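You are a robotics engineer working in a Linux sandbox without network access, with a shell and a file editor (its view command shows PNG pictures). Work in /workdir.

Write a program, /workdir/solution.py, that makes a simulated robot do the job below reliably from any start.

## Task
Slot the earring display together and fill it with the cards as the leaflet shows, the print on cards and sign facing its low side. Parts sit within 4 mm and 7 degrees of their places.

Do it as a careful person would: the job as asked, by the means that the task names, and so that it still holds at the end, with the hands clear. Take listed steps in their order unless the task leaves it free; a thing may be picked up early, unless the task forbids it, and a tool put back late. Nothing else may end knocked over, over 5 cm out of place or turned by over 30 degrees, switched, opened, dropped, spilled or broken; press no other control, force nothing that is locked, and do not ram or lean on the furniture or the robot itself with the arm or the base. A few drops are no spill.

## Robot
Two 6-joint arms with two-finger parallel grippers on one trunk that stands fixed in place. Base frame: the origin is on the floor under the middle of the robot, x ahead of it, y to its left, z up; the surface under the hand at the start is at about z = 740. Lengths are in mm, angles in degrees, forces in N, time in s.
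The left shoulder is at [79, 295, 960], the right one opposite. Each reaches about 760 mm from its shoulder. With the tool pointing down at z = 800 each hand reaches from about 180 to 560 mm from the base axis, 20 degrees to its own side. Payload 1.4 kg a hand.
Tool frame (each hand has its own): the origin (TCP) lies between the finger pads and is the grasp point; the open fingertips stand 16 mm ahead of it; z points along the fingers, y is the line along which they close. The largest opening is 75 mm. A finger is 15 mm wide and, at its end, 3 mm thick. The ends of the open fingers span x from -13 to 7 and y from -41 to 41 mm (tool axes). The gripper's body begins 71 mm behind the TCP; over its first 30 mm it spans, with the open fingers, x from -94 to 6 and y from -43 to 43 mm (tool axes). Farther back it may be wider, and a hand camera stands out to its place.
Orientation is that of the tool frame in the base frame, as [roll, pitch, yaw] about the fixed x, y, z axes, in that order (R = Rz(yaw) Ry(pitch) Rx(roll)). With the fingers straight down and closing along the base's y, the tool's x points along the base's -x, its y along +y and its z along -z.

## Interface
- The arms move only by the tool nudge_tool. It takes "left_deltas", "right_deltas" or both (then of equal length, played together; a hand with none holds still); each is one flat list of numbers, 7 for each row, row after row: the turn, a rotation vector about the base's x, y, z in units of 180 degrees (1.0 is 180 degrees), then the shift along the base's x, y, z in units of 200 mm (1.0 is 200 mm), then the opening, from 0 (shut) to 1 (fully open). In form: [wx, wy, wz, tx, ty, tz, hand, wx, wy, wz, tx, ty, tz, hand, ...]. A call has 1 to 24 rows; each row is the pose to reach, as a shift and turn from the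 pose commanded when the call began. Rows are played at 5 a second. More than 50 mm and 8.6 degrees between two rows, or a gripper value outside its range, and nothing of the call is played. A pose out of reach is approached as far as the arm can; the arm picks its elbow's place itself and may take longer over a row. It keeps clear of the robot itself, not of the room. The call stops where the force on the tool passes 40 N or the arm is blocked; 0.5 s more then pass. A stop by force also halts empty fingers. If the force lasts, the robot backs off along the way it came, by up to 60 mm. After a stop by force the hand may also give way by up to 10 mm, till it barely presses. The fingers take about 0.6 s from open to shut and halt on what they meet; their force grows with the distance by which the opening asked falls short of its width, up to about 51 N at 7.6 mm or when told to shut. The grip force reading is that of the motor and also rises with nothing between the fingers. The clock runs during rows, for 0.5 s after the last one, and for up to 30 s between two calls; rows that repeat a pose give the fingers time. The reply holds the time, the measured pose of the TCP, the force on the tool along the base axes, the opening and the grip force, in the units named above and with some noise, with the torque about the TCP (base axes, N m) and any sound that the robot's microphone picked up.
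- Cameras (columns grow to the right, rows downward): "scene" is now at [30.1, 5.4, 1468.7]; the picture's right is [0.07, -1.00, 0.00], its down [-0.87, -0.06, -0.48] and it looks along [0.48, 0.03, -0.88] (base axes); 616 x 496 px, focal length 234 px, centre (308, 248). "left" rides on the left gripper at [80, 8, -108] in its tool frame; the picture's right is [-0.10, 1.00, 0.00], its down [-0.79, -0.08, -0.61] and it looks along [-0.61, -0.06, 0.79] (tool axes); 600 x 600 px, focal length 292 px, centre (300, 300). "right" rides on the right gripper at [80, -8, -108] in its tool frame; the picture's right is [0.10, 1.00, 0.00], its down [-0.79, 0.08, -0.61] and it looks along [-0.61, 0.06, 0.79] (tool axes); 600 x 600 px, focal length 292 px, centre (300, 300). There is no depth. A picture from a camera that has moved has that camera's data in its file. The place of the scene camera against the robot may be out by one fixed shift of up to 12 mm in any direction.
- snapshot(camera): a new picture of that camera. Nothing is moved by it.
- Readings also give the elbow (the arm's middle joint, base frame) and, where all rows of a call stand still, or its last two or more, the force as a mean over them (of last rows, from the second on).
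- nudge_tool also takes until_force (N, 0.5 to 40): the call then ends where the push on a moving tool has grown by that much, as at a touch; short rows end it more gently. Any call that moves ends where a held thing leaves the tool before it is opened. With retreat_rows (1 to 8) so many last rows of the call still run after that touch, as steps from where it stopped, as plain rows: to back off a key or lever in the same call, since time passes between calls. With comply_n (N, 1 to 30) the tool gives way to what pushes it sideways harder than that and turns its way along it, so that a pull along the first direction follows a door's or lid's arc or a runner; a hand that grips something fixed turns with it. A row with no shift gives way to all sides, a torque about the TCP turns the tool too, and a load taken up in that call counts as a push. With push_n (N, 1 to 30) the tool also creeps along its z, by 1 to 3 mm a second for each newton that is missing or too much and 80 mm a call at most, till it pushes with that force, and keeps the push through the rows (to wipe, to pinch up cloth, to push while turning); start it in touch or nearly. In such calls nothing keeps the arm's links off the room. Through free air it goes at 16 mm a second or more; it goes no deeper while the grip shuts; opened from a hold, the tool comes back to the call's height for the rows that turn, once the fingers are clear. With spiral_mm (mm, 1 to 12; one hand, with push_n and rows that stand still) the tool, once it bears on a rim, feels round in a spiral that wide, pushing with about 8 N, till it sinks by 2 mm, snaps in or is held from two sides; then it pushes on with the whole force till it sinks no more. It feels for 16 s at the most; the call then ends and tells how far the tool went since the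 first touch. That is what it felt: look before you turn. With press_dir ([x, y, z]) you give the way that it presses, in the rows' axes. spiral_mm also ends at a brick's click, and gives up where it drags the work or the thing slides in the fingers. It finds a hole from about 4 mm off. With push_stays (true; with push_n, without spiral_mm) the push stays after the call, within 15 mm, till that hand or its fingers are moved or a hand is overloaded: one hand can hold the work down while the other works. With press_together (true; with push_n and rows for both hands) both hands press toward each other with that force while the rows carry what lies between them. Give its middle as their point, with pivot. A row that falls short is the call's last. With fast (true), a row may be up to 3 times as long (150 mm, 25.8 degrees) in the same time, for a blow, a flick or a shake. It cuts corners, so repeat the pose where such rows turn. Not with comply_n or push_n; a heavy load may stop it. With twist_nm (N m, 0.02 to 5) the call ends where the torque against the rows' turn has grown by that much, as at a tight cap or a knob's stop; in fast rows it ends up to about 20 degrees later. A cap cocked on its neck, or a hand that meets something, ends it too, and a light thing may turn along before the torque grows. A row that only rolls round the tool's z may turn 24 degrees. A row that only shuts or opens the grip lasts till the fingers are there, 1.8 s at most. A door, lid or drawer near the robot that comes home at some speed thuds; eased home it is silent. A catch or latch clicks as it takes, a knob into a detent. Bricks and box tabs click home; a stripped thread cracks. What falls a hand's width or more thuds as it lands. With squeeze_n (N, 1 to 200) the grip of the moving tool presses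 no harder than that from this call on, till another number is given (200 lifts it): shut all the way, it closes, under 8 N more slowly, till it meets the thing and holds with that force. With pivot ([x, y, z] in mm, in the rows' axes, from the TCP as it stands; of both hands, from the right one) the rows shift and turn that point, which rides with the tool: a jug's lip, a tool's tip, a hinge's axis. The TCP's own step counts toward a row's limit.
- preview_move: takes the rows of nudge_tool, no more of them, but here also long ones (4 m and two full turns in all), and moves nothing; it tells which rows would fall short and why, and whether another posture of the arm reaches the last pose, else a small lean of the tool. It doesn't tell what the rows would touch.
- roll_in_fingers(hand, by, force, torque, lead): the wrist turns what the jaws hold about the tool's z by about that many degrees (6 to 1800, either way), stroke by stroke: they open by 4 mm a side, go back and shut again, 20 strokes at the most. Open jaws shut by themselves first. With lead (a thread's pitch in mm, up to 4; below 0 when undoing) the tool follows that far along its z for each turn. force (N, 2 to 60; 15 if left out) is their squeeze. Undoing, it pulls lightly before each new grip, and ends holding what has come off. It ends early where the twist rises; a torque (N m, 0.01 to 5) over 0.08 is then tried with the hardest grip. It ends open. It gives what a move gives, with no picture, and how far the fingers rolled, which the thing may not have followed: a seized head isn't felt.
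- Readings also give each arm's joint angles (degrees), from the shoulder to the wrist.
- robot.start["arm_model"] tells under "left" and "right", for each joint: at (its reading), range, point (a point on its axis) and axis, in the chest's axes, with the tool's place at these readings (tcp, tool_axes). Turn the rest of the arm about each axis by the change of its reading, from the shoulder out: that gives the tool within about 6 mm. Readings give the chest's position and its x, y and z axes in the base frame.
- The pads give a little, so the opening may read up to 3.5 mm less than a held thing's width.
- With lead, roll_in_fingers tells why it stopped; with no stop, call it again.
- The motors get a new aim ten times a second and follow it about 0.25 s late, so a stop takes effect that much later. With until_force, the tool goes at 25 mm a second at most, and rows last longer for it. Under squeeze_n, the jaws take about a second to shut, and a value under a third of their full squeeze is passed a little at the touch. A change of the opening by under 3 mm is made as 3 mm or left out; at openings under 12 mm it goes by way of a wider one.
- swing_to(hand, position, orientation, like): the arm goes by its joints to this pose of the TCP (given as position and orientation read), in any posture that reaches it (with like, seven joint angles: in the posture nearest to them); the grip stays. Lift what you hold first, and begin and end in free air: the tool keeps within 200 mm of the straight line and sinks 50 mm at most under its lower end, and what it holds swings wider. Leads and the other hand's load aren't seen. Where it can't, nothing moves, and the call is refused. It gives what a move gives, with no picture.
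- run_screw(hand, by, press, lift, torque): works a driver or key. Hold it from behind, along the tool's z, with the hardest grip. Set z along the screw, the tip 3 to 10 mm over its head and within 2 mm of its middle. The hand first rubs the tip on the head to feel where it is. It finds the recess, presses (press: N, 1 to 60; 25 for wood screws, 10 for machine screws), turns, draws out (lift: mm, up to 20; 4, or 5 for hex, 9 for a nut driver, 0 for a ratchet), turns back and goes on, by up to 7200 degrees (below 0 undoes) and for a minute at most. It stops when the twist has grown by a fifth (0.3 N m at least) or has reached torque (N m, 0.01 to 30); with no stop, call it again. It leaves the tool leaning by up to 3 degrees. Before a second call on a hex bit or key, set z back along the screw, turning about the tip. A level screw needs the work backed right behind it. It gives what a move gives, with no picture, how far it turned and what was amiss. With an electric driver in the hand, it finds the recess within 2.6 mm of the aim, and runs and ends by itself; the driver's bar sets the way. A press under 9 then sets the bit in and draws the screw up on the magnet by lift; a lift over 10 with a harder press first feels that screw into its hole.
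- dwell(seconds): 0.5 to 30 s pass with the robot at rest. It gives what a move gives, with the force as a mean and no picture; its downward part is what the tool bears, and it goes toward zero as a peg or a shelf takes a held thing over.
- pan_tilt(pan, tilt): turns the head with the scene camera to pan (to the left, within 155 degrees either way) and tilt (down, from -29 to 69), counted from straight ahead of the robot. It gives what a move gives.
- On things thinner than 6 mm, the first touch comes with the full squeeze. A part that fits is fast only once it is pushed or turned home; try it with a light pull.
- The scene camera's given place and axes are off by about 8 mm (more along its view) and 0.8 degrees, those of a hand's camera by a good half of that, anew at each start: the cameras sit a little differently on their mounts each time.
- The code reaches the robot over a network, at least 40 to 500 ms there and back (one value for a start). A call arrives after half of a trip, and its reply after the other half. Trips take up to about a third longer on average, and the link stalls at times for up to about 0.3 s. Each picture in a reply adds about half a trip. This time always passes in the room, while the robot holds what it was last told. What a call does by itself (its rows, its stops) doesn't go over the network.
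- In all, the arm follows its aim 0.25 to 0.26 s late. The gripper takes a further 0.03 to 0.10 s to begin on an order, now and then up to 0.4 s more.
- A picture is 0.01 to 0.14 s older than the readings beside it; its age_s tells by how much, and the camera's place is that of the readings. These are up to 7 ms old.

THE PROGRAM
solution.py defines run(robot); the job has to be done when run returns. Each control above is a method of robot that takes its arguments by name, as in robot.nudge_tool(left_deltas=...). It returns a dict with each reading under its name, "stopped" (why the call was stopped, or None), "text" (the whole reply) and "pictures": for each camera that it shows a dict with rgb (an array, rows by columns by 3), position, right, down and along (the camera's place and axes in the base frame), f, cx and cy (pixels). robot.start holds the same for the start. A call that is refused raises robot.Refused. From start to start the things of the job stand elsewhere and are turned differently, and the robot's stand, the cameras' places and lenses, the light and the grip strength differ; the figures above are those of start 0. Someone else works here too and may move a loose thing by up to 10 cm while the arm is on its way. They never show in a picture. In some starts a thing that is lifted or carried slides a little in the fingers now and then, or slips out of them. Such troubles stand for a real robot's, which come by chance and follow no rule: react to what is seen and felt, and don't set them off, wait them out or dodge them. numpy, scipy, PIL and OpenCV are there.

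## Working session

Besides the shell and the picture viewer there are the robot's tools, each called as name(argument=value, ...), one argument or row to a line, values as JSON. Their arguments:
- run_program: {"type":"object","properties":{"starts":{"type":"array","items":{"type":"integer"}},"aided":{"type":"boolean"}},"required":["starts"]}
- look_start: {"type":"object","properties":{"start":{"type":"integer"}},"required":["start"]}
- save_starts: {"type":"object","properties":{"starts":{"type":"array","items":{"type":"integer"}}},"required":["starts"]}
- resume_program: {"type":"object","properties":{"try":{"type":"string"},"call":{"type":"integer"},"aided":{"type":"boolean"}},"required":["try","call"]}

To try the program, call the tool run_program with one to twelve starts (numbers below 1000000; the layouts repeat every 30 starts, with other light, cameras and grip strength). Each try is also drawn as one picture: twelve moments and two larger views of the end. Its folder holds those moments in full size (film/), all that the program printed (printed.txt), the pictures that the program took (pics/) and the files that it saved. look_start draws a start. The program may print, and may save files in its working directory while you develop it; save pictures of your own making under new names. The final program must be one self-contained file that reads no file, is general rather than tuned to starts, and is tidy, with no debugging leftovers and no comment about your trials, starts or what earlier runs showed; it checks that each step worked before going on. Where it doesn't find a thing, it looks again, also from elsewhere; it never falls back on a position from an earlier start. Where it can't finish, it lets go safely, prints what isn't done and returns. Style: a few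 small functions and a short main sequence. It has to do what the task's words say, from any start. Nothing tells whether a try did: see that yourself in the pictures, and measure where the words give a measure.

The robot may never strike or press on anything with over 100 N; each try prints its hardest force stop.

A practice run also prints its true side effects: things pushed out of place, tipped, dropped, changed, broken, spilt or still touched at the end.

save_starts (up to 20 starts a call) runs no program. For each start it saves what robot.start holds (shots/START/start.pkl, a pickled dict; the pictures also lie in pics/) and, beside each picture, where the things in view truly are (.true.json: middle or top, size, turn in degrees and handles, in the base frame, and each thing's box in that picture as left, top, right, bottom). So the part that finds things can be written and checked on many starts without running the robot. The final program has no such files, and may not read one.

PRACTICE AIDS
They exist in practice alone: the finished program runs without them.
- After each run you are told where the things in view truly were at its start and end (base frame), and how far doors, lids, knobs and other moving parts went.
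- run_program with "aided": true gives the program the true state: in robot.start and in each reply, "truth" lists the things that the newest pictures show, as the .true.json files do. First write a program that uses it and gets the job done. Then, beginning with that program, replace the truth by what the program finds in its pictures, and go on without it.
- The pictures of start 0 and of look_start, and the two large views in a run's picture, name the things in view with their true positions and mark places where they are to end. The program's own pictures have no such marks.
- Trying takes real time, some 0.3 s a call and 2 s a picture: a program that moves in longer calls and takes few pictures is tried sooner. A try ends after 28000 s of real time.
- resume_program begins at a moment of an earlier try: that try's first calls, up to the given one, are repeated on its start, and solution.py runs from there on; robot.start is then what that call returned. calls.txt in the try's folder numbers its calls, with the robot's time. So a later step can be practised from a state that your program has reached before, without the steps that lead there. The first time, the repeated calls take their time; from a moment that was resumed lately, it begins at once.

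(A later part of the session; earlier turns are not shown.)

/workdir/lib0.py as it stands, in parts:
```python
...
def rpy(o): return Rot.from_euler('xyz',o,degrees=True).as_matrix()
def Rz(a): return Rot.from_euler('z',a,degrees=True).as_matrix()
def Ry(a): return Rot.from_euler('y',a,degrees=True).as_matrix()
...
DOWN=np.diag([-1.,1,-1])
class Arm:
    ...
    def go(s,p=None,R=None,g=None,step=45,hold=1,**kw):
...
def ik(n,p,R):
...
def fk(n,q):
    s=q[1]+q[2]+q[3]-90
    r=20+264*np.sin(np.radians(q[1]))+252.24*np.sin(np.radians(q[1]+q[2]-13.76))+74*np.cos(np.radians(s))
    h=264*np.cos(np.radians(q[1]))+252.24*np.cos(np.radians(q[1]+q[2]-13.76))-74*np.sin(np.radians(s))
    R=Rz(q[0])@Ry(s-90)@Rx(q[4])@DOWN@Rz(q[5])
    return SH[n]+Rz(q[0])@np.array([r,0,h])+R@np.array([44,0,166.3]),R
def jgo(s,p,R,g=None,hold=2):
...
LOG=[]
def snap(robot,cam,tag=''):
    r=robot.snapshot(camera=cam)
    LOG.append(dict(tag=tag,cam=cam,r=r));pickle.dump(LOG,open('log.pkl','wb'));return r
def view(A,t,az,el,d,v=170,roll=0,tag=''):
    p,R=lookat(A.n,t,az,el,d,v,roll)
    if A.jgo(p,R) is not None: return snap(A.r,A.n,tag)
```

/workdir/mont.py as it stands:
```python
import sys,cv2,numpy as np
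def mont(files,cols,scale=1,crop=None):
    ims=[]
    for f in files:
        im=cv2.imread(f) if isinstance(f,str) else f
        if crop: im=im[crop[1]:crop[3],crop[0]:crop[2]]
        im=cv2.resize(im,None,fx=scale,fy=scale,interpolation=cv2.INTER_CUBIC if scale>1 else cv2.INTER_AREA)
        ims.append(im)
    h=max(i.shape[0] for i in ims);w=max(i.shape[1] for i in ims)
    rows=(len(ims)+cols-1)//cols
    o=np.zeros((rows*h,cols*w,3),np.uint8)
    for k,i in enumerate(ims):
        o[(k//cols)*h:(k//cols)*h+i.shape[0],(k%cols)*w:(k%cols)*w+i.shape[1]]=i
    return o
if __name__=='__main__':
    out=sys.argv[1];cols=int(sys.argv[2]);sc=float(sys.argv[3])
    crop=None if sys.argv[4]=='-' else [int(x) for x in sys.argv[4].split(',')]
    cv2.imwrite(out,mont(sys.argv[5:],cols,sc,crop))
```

run_program(
  starts=[9],
  aided=true,
)

```text
start 9: the program ran to its end; ended at 41 s after 31 calls; force stops 0; side effects: none; picture: runs/005_start9/film.png
truly, at the start (base frame, mm): display base middle [484.0, -21.0, 751.0], turned 9.0 degrees; stepped side middle [447.0, -218.0, 834.0], turned -94.0 degrees; stepped side middle [443.0, -270.0, 834.0], turned -94.0 degrees; slotted rail middle [245.0, 274.0, 749.0], turned -96.0 degrees; slotted rail middle [282.0, -131.0, 749.0], turned 99.0 degrees; slotted rail middle [323.0, 190.0, 749.0], turned -91.0 degrees; green earring card middle [431.0, 266.0, 775.0], turned -86.0 degrees; green earring card middle [369.0, 328.0, 775.0], turned -86.0 degrees; green earring card middle [494.0, 205.0, 775.0], turned -86.0 degrees; yellow earring card middle [378.0, 196.0, 775.0], turned -86.0 degrees; yellow earring card middle [484.0, 336.0, 775.0], turned -86.0 degrees; yellow earring card middle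 [426.0, 332.0, 775.0], turned -86.0 degrees; red earring card middle [489.0, 271.0, 775.0], turned -86.0 degrees; red earring card middle [436.0, 201.0, 775.0], turned -86.0 degrees; red earring card middle [373.0, 262.0, 775.0], turned -86.0 degrees; blue sign middle [450.0, -166.0, 768.0], turned 176.0 degrees
truly, at the end (base frame, mm): display base middle [484.0, -21.0, 751.0], turned 9.0 degrees; stepped side middle [447.0, -218.0, 834.0], turned -94.0 degrees; stepped side middle [443.0, -270.0, 834.0], turned -94.0 degrees; slotted rail middle [245.0, 274.0, 749.0], turned -96.0 degrees; slotted rail middle [282.0, -131.0, 749.0], turned 99.0 degrees; slotted rail middle [323.0, 190.0, 749.0], turned -91.0 degrees; green earring card middle [431.0, 266.0, 775.0], turned -86.0 degrees; green earring card middle [368.0, 328.0, 775.0], turned -86.0 degrees; green earring card middle [494.0, 205.0, 775.0], turned -86.0 degrees; yellow earring card middle [377.0, 196.0, 775.0], turned -86.0 degrees; yellow earring card middle [484.0, 336.0, 775.0], turned -86.0 degrees; yellow earring card middle [426.0, 332.0, 775.0], turned -86.0 degrees; red earring card middle [489.0, 270.0, 775.0], turned -86.0 degrees; red earring card middle [436.0, 200.0, 775.0], turned -86.0 degrees; red earring card middle [373.0, 262.0, 775.0], turned -86.0 degrees; blue sign middle [450.0, -166.0, 768.0], turned 176.0 degrees
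jgo right cmd [ 250. -480. 1000.] err [-0.2 -3.1  0.2] dR [ 0.   0.4 -0.1] F [1.6, -1.1, 0.7]
jgo left cmd [ 427.3 -118.6  925.2] err [-2.6  1.7  0.1] dR [0.4 0.3 0.6] F [-1.5, 1.9, 0.1]
jgo left cmd [ 434.3 -136.2  911.8] err [ 0.3 -2.1  7.4] dR [-0.3 -0.6  0.1] F [-0.4, -0.9, 1.2]
jgo left cmd [ 410.4 -191.6  888.5] err [0.1 1.6 3.3] dR [ 0.1 -0.1 -0. ] F [0.1, 0.7, 0.2]
jgo left cmd [ 480.4 -191.6  968.5] err [-1.8  0.7  5.4] dR [-0.1 -0.2  0.3] F [-2.5, 2.6, -1.0]
unreachable [485.33144769 -24.22732354 907.96872386] -48.591978639621175
unreachable [403.98281619 -86.97387567 816.34113441] -53.90891216815464
jgo left cmd [375.2 185.4 842.2] err [ 1.7 -1.4 -2.3] dR [ 0.   0.3 -0.5] F [2.7, -1.5, -0.2]
jgo left cmd [392.6 182.9 780.2] err [ 1.9 -1.3  1.3] dR [-0.4 -0.1 -0.2] F [0.4, -0.2, 0.1]
jgo left cmd [300.2 185.3 846.4] err [ 5.3 -1.9 -2.4] dR [ 0.2  1.6 -0.3] F [2.2, -1.9, -0.3]
jgo left cmd [352.2 261.3 868.4] err [-2.4 -0.3 -8. ] dR [0.6 2.8 0.3] F [0.4, -0.2, -1.0]
jgo left cmd [385.  260.6 845.4] err [-0.5 -1.6 -1.2] dR [0.4 1.7 0.1] F [-0.8, 0.0, 0.1]
jgo left cmd [483.2 261.4 864.2] err [ 4.1 -2.3  5.5] dR [ 0.3  0.7 -0.3] F [-1.4, 0.0, -0.4]
jgo left cmd [426.8 304.  889.3] err [ 2.2 -1.7 -3.9] dR [1.7 0.5 0. ] F [1.0, -0.1, -0.2]
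jgo left cmd [ 300.  400. 1000.] err [ 7.2 -1.1 -0.8] dR [ 0.1  0.9 -0.9] F [0.8, 0.5, 0.5]
jgo right cmd [ 410.4 -243.3  995.5] err [-1.2 -0.4 -0.3] dR [0.4 0.3 0.1] F [-1.2, 0.5, -0.9]
jgo right cmd [ 334.  -243.3  957.6] err [1.5 1.3 0.7] dR [0.1 0.2 0. ] F [1.4, 0.5, 0.4]
jgo right cmd [ 410.6 -353.6  946.9] err [-1.9 -0.1  0. ] dR [-0.6 -0.  -0.3] F [-1.6, 0.9, -1.0]
```

```bash
cd /workdir; cat > lv.py <<'E'
import sys,pickle,cv2,numpy as np
from mont import mont
def load(run): 
    import glob
    d=glob.glob(f'runs/{int(run):03d}_*')[0]
    return pickle.load(open(d+'/log.pkl','rb'))
def pic(e): return e['r']['pictures'][e['cam']]
def bgr(e): return np.ascontiguousarray(pic(e)['rgb'][:,:,::-1])
if __name__=='__main__':
    L=load(sys.argv[1]);cols=int(sys.argv[2]);sc=float(sys.argv[3]);h=int(sys.argv[4])
    ims=[]
    for i in sys.argv[5:]:
        e=L[int(i)];im=bgr(e)[:h]
        if e['cam']!='scene': im=im[::-1,::-1]
        im=np.ascontiguousarray(im);cv2.putText(im,f"{i} {e['tag']}",(5,15),0,.5,(0,255,255),1);ims.append(im)
    cv2.imwrite('v/a.png',mont(ims,cols,sc))
E
python3 lv.py 5 2 1.6 400 1 2 3 4
```

```text
(no output)
```

View /workdir/v/a.png

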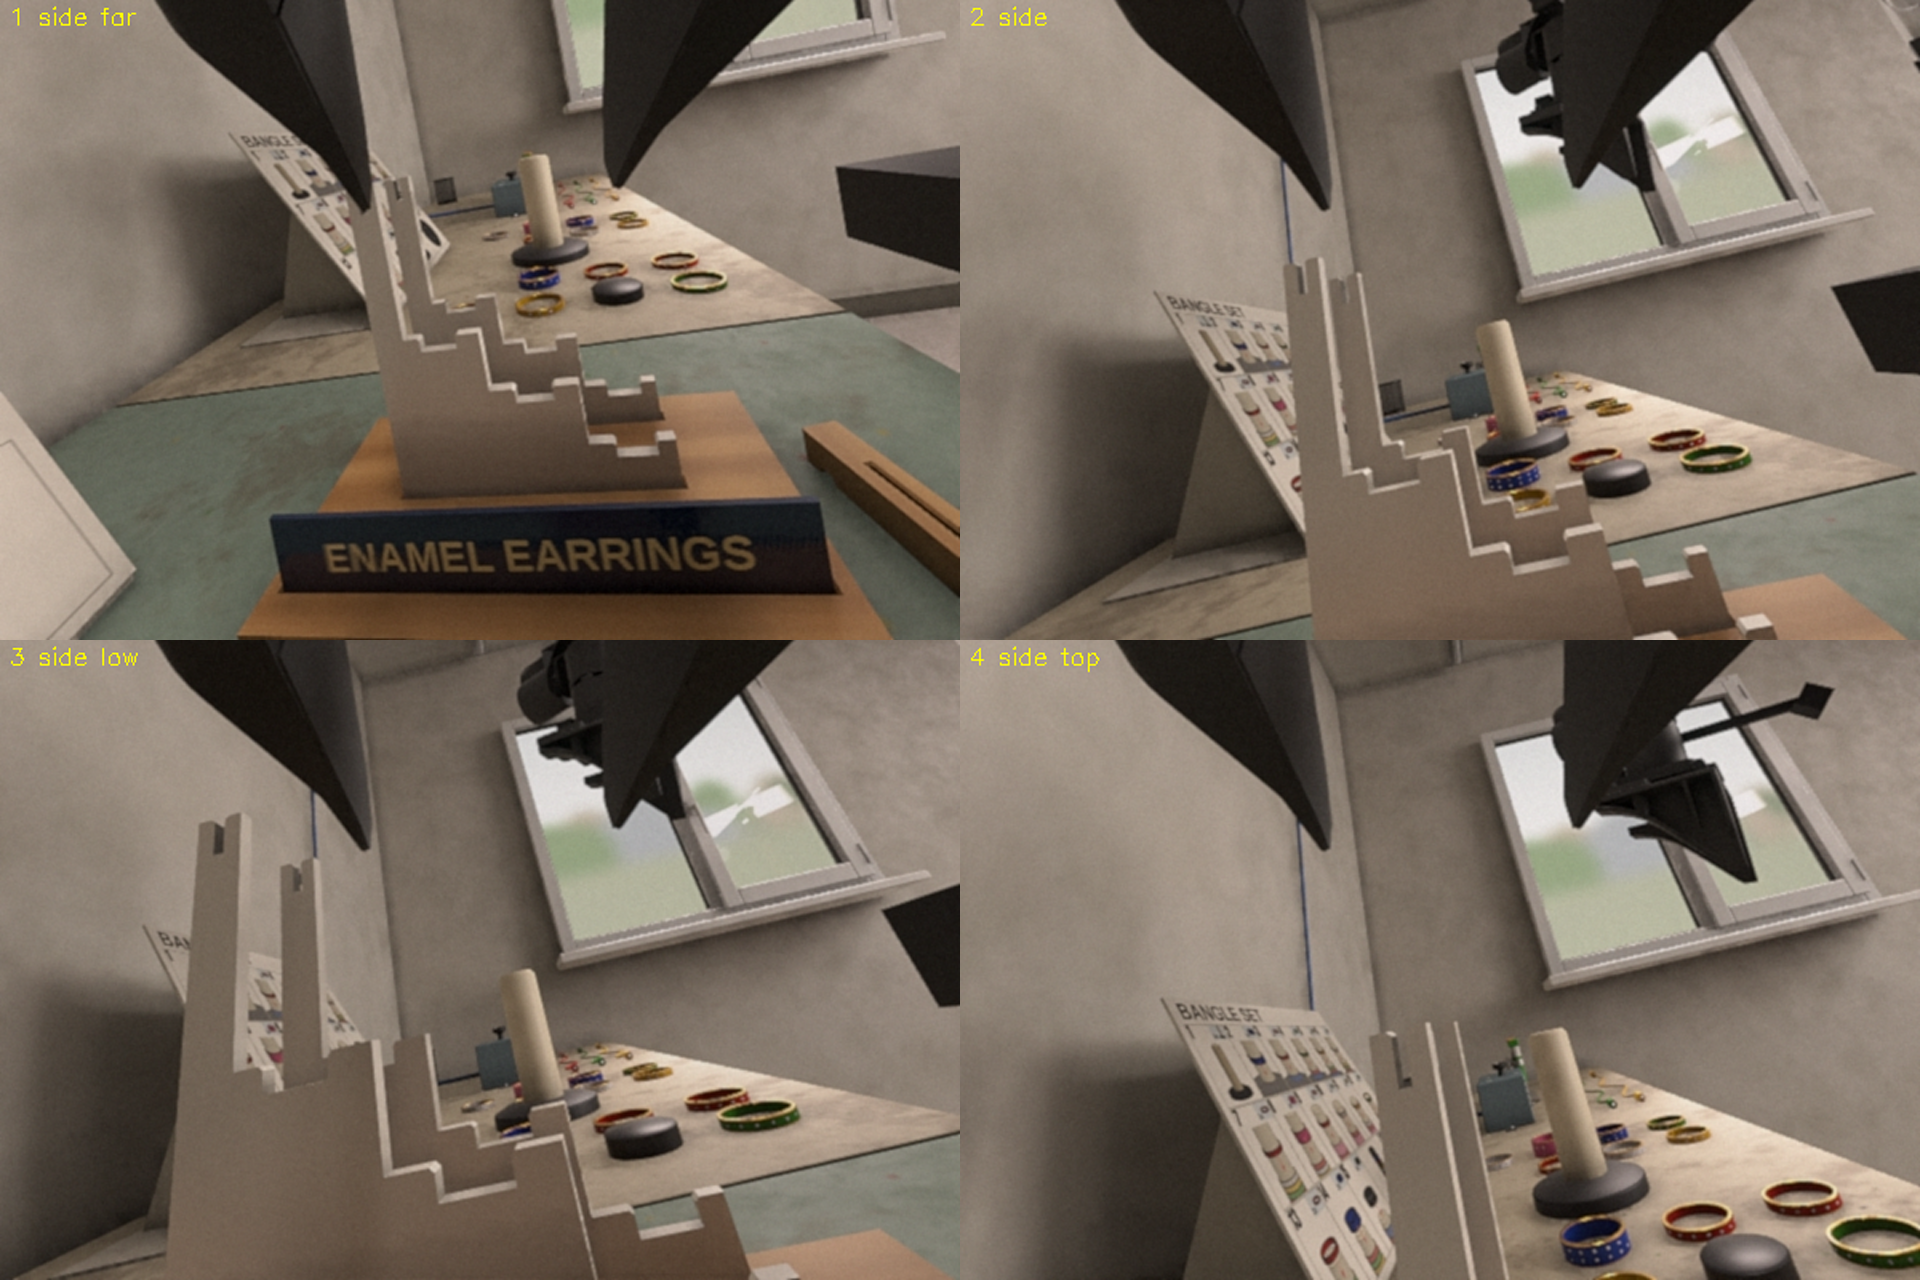

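```bash
cd /workdir; python3 lv.py 5 2 1.6 300 5 6 7 8 9 10 11 12
```

```text
(no output)
```

View /workdir/v/a.png

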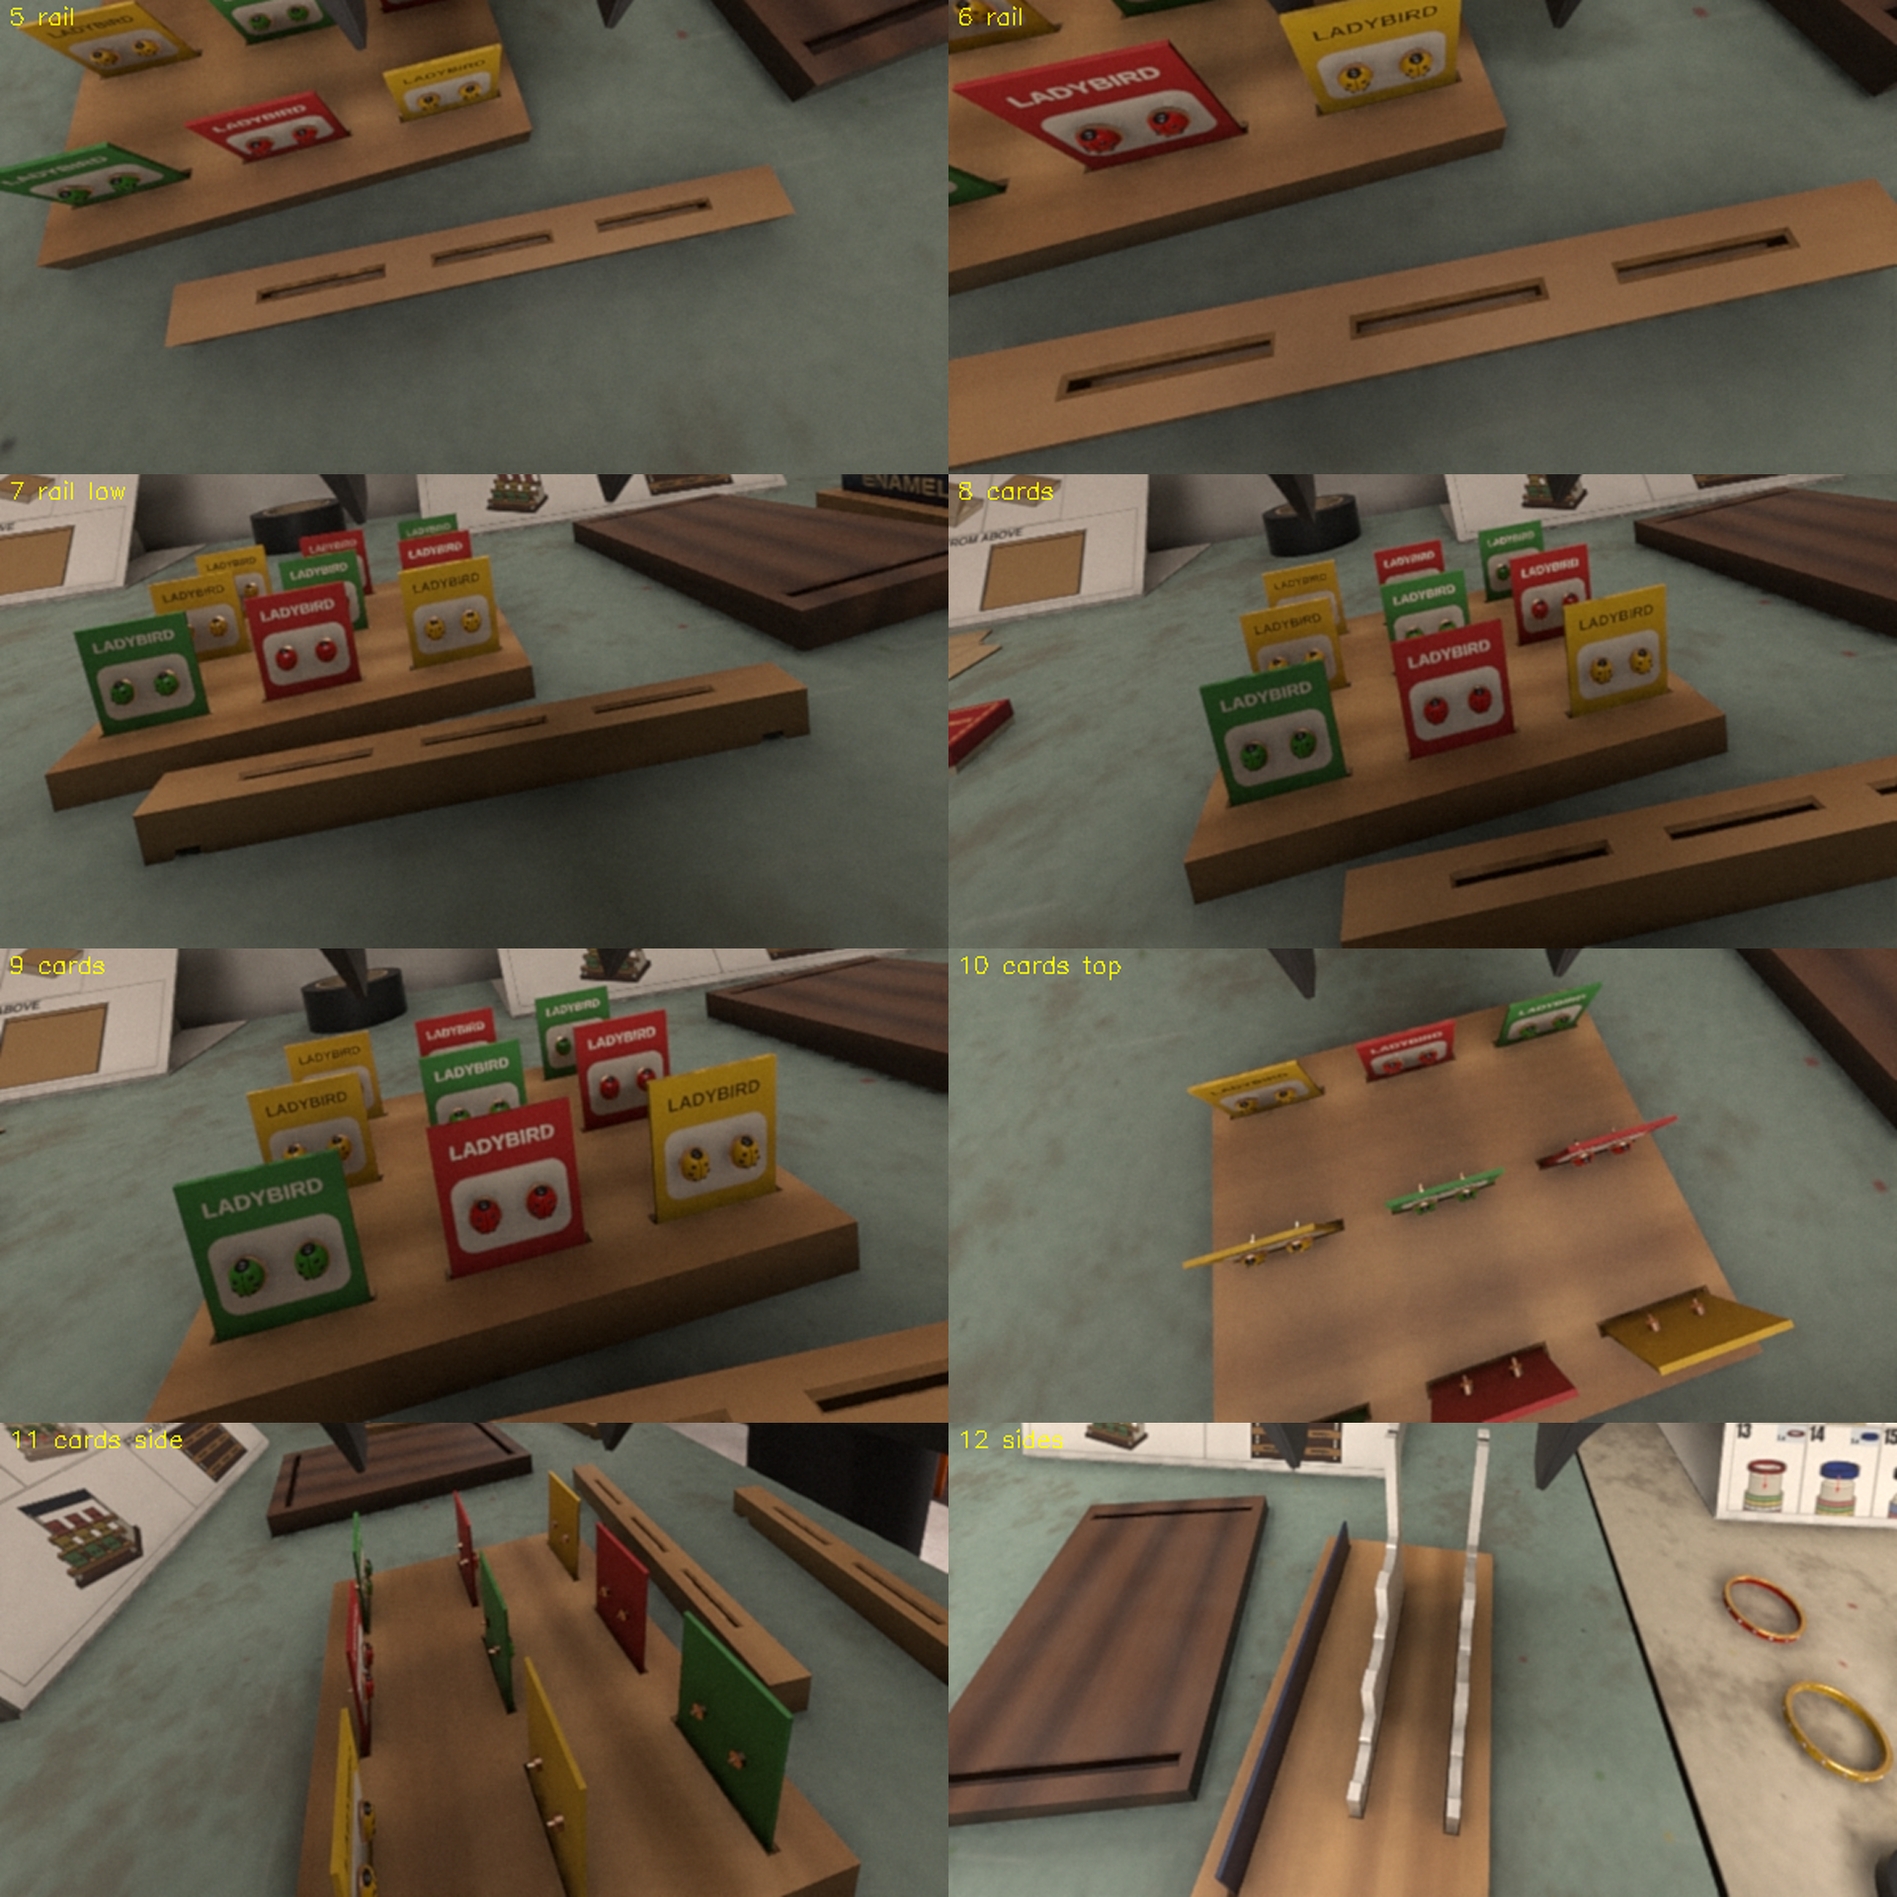

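```bash
cd /workdir; cat >> lib0.py <<'E'
def qmeas(r,n): return ik(n,np.array(r[n+'_position']),rpy(r[n+'_orientation']))[0]
def qgo(s,q,g=None,hold=1):
    g=s.g if g is None else g
    a,b=fk(s.n,q);rows=(list(Rot.from_matrix(b@s.R.T).as_rotvec(degrees=True)/180)+list((a-s.p)/200)+[g])*(1+hold)
    r=s.r.nudge_tool(**{s.n+'_deltas':[float(x) for x in rows]});s.p,s.R,s.g=a,b,g;s.last=r
    LOG.append(dict(tag='q',cam=None,r=r,q=np.array(q),n=s.n));return r
Arm.qgo=qgo
E
cat lib0.py > solution.py; cat >> solution.py <<'E'
def run(robot):
    np.set_printoptions(precision=2,suppress=True,linewidth=200)
    R=Arm(robot,'right');L=Arm(robot,'left')
    L.jgo([300,400,1000],Rz(0)@Ry(-10)@DOWN)
    view(R,(484,-21,762),30,55,260,v=160,tag='base')
    view(R,(382,-37,762),95,80,170,v=150,tag='slot')
    view(R,(382,-67,762),99,75,140,v=130,tag='slot')
    view(R,(382,-37,762),20,60,150,v=130,tag='slot')
    view(R,(440,-21,762),40,60,220,v=160,tag='base')
    q=ik('right',R.p,R.R)[0]
    for j in range(6):
        for sg in (1,-1):
            d=np.zeros(6);d[j]=3*sg
            R.qgo(q+d);r=R.qgo(q);snap(robot,'right',f'j{j}{sg}')
            print(j,sg,qmeas(r,'right')-q)
    for j in (0,1,2,3,4,5):
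        o=[]
        for a in (.2,.4,.6,.8,1.0,1.2,1.0,.8,.6,.4,.2,0,-.2):
            d=np.zeros(6);d[j]=a*(1 if j<3 else 2)
            r=R.qgo(q+d,hold=0);o.append(qmeas(r,'right')[j]-q[j])
        print(j,np.array(o))
    for az,el,d,ro in [(80,60,240,0),(100,50,240,0),(0,45,240,0),(-20,40,240,0),(40,35,240,20),(60,70,280,-20)]:
        view(R,(450,-21,762),az,el,d,v=160,roll=ro,tag='cal')
    R.jgo([400,-60,950],Rz(0)@DOWN,g=0)
    view(L,(430,-60,1000),-90,5,260,v=150,tag='gripper side')
    R.jgo([380,-60,950],Rz(90)@DOWN,g=0)
    snap(robot,'left','gripper front')
    R.jgo([380,-60,950],Rz(90)@DOWN,g=1)
    snap(robot,'left','gripper front open')
    L.jgo([300,400,1000],Rz(0)@Ry(-10)@DOWN)
    R.jgo([400,-135,850],Rz(0)@DOWN,g=0)
    snap(robot,'right','shut')
    R.go([400,-135,768])
    for y in (-115,-95,-75,-55,-35,-15,5,25): R.go([400,y,768])
    R.go([400,15,900])
    snap(robot,'scene')
E
```

```text
(no output)
```

run_program(
  starts=[9],
  aided=true,
)

```text
start 9: the program ran to its end; ended at 141 s after 158 calls; force stops 0; side effects: none; picture: runs/006_start9/film.png
truly, at the start (base frame, mm): display base middle [484.0, -21.0, 751.0], turned 9.0 degrees; stepped side middle [447.0, -218.0, 834.0], turned -94.0 degrees; stepped side middle [443.0, -270.0, 834.0], turned -94.0 degrees; slotted rail middle [245.0, 274.0, 749.0], turned -96.0 degrees; slotted rail middle [282.0, -131.0, 749.0], turned 99.0 degrees; slotted rail middle [323.0, 190.0, 749.0], turned -91.0 degrees; green earring card middle [431.0, 266.0, 775.0], turned -86.0 degrees; green earring card middle [369.0, 328.0, 775.0], turned -86.0 degrees; green earring card middle [494.0, 205.0, 775.0], turned -86.0 degrees; yellow earring card middle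 [378.0, 196.0, 775.0], turned -86.0 degrees; yellow earring card middle [484.0, 336.0, 775.0], turned -86.0 degrees; yellow earring card middle [426.0, 332.0, 775.0], turned -86.0 degrees; red earring card middle [489.0, 271.0, 775.0], turned -86.0 degrees; red earring card middle [436.0, 201.0, 775.0], turned -86.0 degrees; red earring card middle [373.0, 262.0, 775.0], turned -86.0 degrees; blue sign middle [450.0, -166.0, 768.0], turned 176.0 degrees
truly, at the end (base frame, mm): display base middle [504.0, 41.0, 751.0], turned -21.0 degrees; stepped side middle [447.0, -218.0, 834.0], turned -94.0 degrees; stepped side middle [443.0, -270.0, 834.0], turned -94.0 degrees; slotted rail middle [245.0, 274.0, 749.0], turned -96.0 degrees; slotted rail middle [282.0, -131.0, 749.0], turned 99.0 degrees; slotted rail middle [323.0, 190.0, 749.0], turned -91.0 degrees; green earring card middle [431.0, 266.0, 775.0], turned -86.0 degrees; green earring card middle [369.0, 328.0, 775.0], turned -86.0 degrees; green earring card middle [494.0, 205.0, 775.0], turned -86.0 degrees; yellow earring card middle [378.0, 196.0, 775.0], turned -86.0 degrees; yellow earring card middle [484.0, 336.0, 775.0], turned -86.0 degrees; yellow earring card middle [426.0, 332.0, 775.0], turned -86.0 degrees; red earring card middle [489.0, 271.0, 775.0], turned -86.0 degrees; red earring card middle [436.0, 201.0, 775.0], turned -86.0 degrees; red earring card middle [373.0, 262.0, 775.0], turned -86.0 degrees; blue sign middle [450.0, -166.0, 768.0], turned 176.0 degrees
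rr [ 0.5 -0.2 -3.9] dR [-0.2  0.8  0.1] F [3.6, 2.7, -0.1]
jgo right cmd [400.1   0.6 880.6] err [-0.5 -0.9  1.7] dR [0.6 0.1 0.2] F [-1.2, -1.4, 0.4]
jgo right cmd [410.1 -75.5 873.5] err [-0.2 -0.2 -1.9] dR [-0.4  0.6 -0.4] F [0.5, 0.9, -0.5]
jgo right cmd [428.8 -14.9 927.9] err [ 0.4 -0.6  3.5] dR [ 0.6 -0.3 -0.3] F [-2.1, -2.5, 0.0]
jgo right cmd [400. -60. 950.] err [-0.9  0.3 -5.4] dR [-0.6  0.7  0.3] F [0.2, -1.3, -1.2]
jgo left cmd [ 426.5   73.6 1071.2] err [-1.5  1.8 -0.8] dR [0.3 0.2 0.4] F [-1.3, 0.0, -0.5]
jgo right cmd [380. -60. 950.] err [ 1.5 -1.1 -3.9] dR [-0.7  0.5 -0.4] F [1.1, 1.6, 0.1]
jgo right cmd [380. -60. 950.] err [ 1.  -1.6 -4. ] dR [-0.7  0.6 -0.3] F [2.2, 2.0, 0.0]
jgo left cmd [ 300.  400. 1000.] err [ 0.8  2.  -1.4] dR [-0.  -0.4 -0.2] F [1.8, -0.5, -0.2]
jgo right cmd [ 400. -135.  850.] err [-0.5  1.6  0.4] dR [-0.2 -0.   0.3] F [0.4, 1.4, 0.3]
go right t 132.3 cmd [ 400. -135.  768.] got [403.1, -131.4, 771.0] dR [ 0.1 -0.7  0.2] F [-0.2, 0.4, 1.4] q [23.6, 44.9, 0.0, 91.3, 43.2, 90.2, 23.4] None [] 0.6
go right t 133.3 cmd [ 400. -115.  768.] got [401.1, -115.6, 770.1] dR [-0.  -0.4 -0.1] F [-1.5, -1.6, 0.1] q [25.6, 46.2, 0.0, 89.1, 44.4, 90.2, 25.7] None [] 0.6
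go right t 134.2 cmd [400. -95. 768.] got [398.8, -107.4, 772.1] dR [-2.1  0.2 -0.2] F [-2.6, -3.5, 1.7] q [27.4, 47.6, 0.0, 86.1, 47.5, 91.8, 27.6] None [] 0.8
go right t 135.2 cmd [400. -75. 768.] got [396.2, -96.1, 772.9] dR [-3.8  0.8 -0.1] F [-0.9, -5.6, 3.7] q [29.3, 49.3, 0.0, 82.9, 50.4, 92.9, 29.5] None [] 0.8
go right t 136.1 cmd [400. -55. 768.] got [393.2, -81.7, 774.3] dR [-5.   1.5  0.1] F [-2.6, -5.2, 3.2] q [31.4, 51.4, 0.0, 78.8, 53.7, 93.5, 31.4] None [] 0.9
go right t 137.1 cmd [400. -35. 768.] got [390.8, -63.8, 775.3] dR [-5.7  2.  -0. ] F [-2.8, -5.8, 3.8] q [33.6, 53.7, 0.0, 74.2, 56.9, 93.7, 33.7] None [] 0.9
go right t 138.1 cmd [400. -15. 768.] got [389.6, -45.2, 777.0] dR [-5.9  2.4  0. ] F [-1.7, -5.2, 4.8] q [35.6, 56.3, 0.0, 68.8, 60.2, 93.4, 35.7] None [] 0.9
go right t 139.0 cmd [400.   5. 768.] got [390.0, -25.8, 776.9] dR [-6.2  2.6  0.1] F [-3.2, -5.3, 5.4] q [37.4, 59.8, 0.0, 62.2, 63.8, 93.4, 37.5] None [] 0.9
go right t 140.0 cmd [400.  25. 768.] got [391.3, -2.5, 777.1] dR [-5.4  2.4  0.1] F [-2.1, -4.6, 3.1] q [39.3, 63.7, 0.0, 54.4, 67.2, 92.7, 39.3] None [] 0.9
go right t 141.3 cmd [400.  15. 900.] got [401.6, 11.4, 897.0] dR [-0.9 -0.3 -0. ] F [-0.6, -1.6, -0.2] q [39.2, 60.4, 0.0, 32.6, 87.4, 90.9, 39.2] None [] 0.8
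```

```bash
cd /workdir; sed -n 1,26p runs/006_start9/printed.txt | cut -c1-150; python3 - <<'E'
from lv import *
L=load(6)
print([(i,e['tag']) for i,e in enumerate(L) if e['cam']])
E
```

```text
jgo left cmd [ 300.  400. 1000.] err [ 0.3  0.9 -1.1] dR [0.2 0.3 0.5] F [1.5, 0.3, -0.5]
jgo right cmd [453.9 -35.1 907. ] err [-1.4 -0.4  4. ] dR [ 0.7 -0.4 -0.1] F [0.0, -1.0, -0.9]
jgo right cmd [372.6  12.2 820.9] err [ 1.3 -1.8  3.3] dR [ 0.3 -0.4 -0.5] F [-1.2, -1.1, -0.1]
jgo right cmd [366.8 -11.3 800.8] err [ 0.3 -0.2 -4.1] dR [-0.7  0.2 -0.1] F [1.2, 1.6, -0.5]
jgo right cmd [417.9 -17.3 823. ] err [-2.5  0.2 -5.3] dR [-0.3  0.7  0.4] F [1.6, 1.2, 0.2]
jgo right cmd [437.4 -18.5 874.7] err [-1.  -0.2  1.7] dR [-0.1 -0.5 -0.1] F [-4.0, -2.1, -1.0]
0 1 [ 0.02 -0.38  0.29 -0.15 -0.36 -0.07]
0 -1 [-0.28 -0.25 -0.19  0.31 -0.34 -0.17]
1 1 [-0.22  1.02  0.37 -0.01 -0.17 -0.05]
1 -1 [-0.12 -1.14  0.32 -0.21 -0.24 -0.  ]
2 1 [-0.13 -0.36  0.85  0.09 -0.22 -0.04]
2 -1 [-0.1  -0.24 -0.2  -0.08 -0.17  0.01]
3 1 [-0.08 -0.19 -0.2   0.65 -0.22  0.02]
3 -1 [-0.13 -0.2  -0.01 -0.51 -0.18  0.08]
4 1 [-0.14 -0.27  0.12 -0.06  0.26 -0.13]
4 -1 [-0.11 -0.26  0.1   0.03 -0.23 -0.2 ]
5 1 [-0.13 -0.19  0.16 -0.1  -0.21  0.35]
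5 -1 [-0.06 -0.2   0.04  0.03 -0.18 -0.34]
0 [-0.    0.24  0.44  0.57  0.92  1.11  1.03  0.89  0.8   0.69  0.51  0.32  0.07]
1 [-0.19 -0.12 -0.14 -0.14  0.46  0.54  0.53  0.51  0.54  0.45  0.42  0.46  0.43]
2 [ 0.2   0.19  0.66  0.89  0.85  1.42  1.3   1.06  0.77  0.31  0.2  -0.01 -0.05]
3 [0.6  0.49 0.78 1.01 1.75 1.66 2.22 1.54 1.54 1.35 0.4  0.44 0.1 ]
4 [ 0.13  0.65  0.62  1.21  1.71  2.11  1.81  1.8   1.57  0.98  0.97  0.36 -0.05]
5 [ 0.28  0.31  1.15  1.08  1.82  1.83  1.83  1.71  1.34  1.34  0.8   0.55 -0.03]
jgo right cmd [445.  -30.7 892. ] err [-1.3  0.1  1.7] dR [-0.3 -0.6 -0.2] F [-1.7, -1.3, -0.6]
jgo right cmd [452.5 -53.9 888.2] err [-0.7 -0.3 -7.3] dR [-0.6  0.5 -0.1] F [1.1, 0.6, -0.2]
[(0, 'base'), (1, 'slot'), (2, 'slot'), (3, 'slot'), (4, 'base'), (7, 'j01'), (10, 'j0-1'), (13, 'j11'), (16, 'j1-1'), (19, 'j21'), (22, 'j2-1'), (25, 'j31'), (28, 'j3-1'), (31, 'j41'), (34, 'j4-1'), (37, 'j51'), (40, 'j5-1'), (119, 'cal'), (120, 'cal'), (121, 'cal'), (122, 'cal'), (123, 'cal'), (124, 'cal'), (125, 'gripper side'), (126, 'gripper front'), (127, 'gripper front open'), (128, 'shut'), (129, '')]
```

```bash
cd /workdir; python3 lv.py 6 3 1.07 400 0 2 3 125 126 127 128 121 119
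```

```text
(no output)
```

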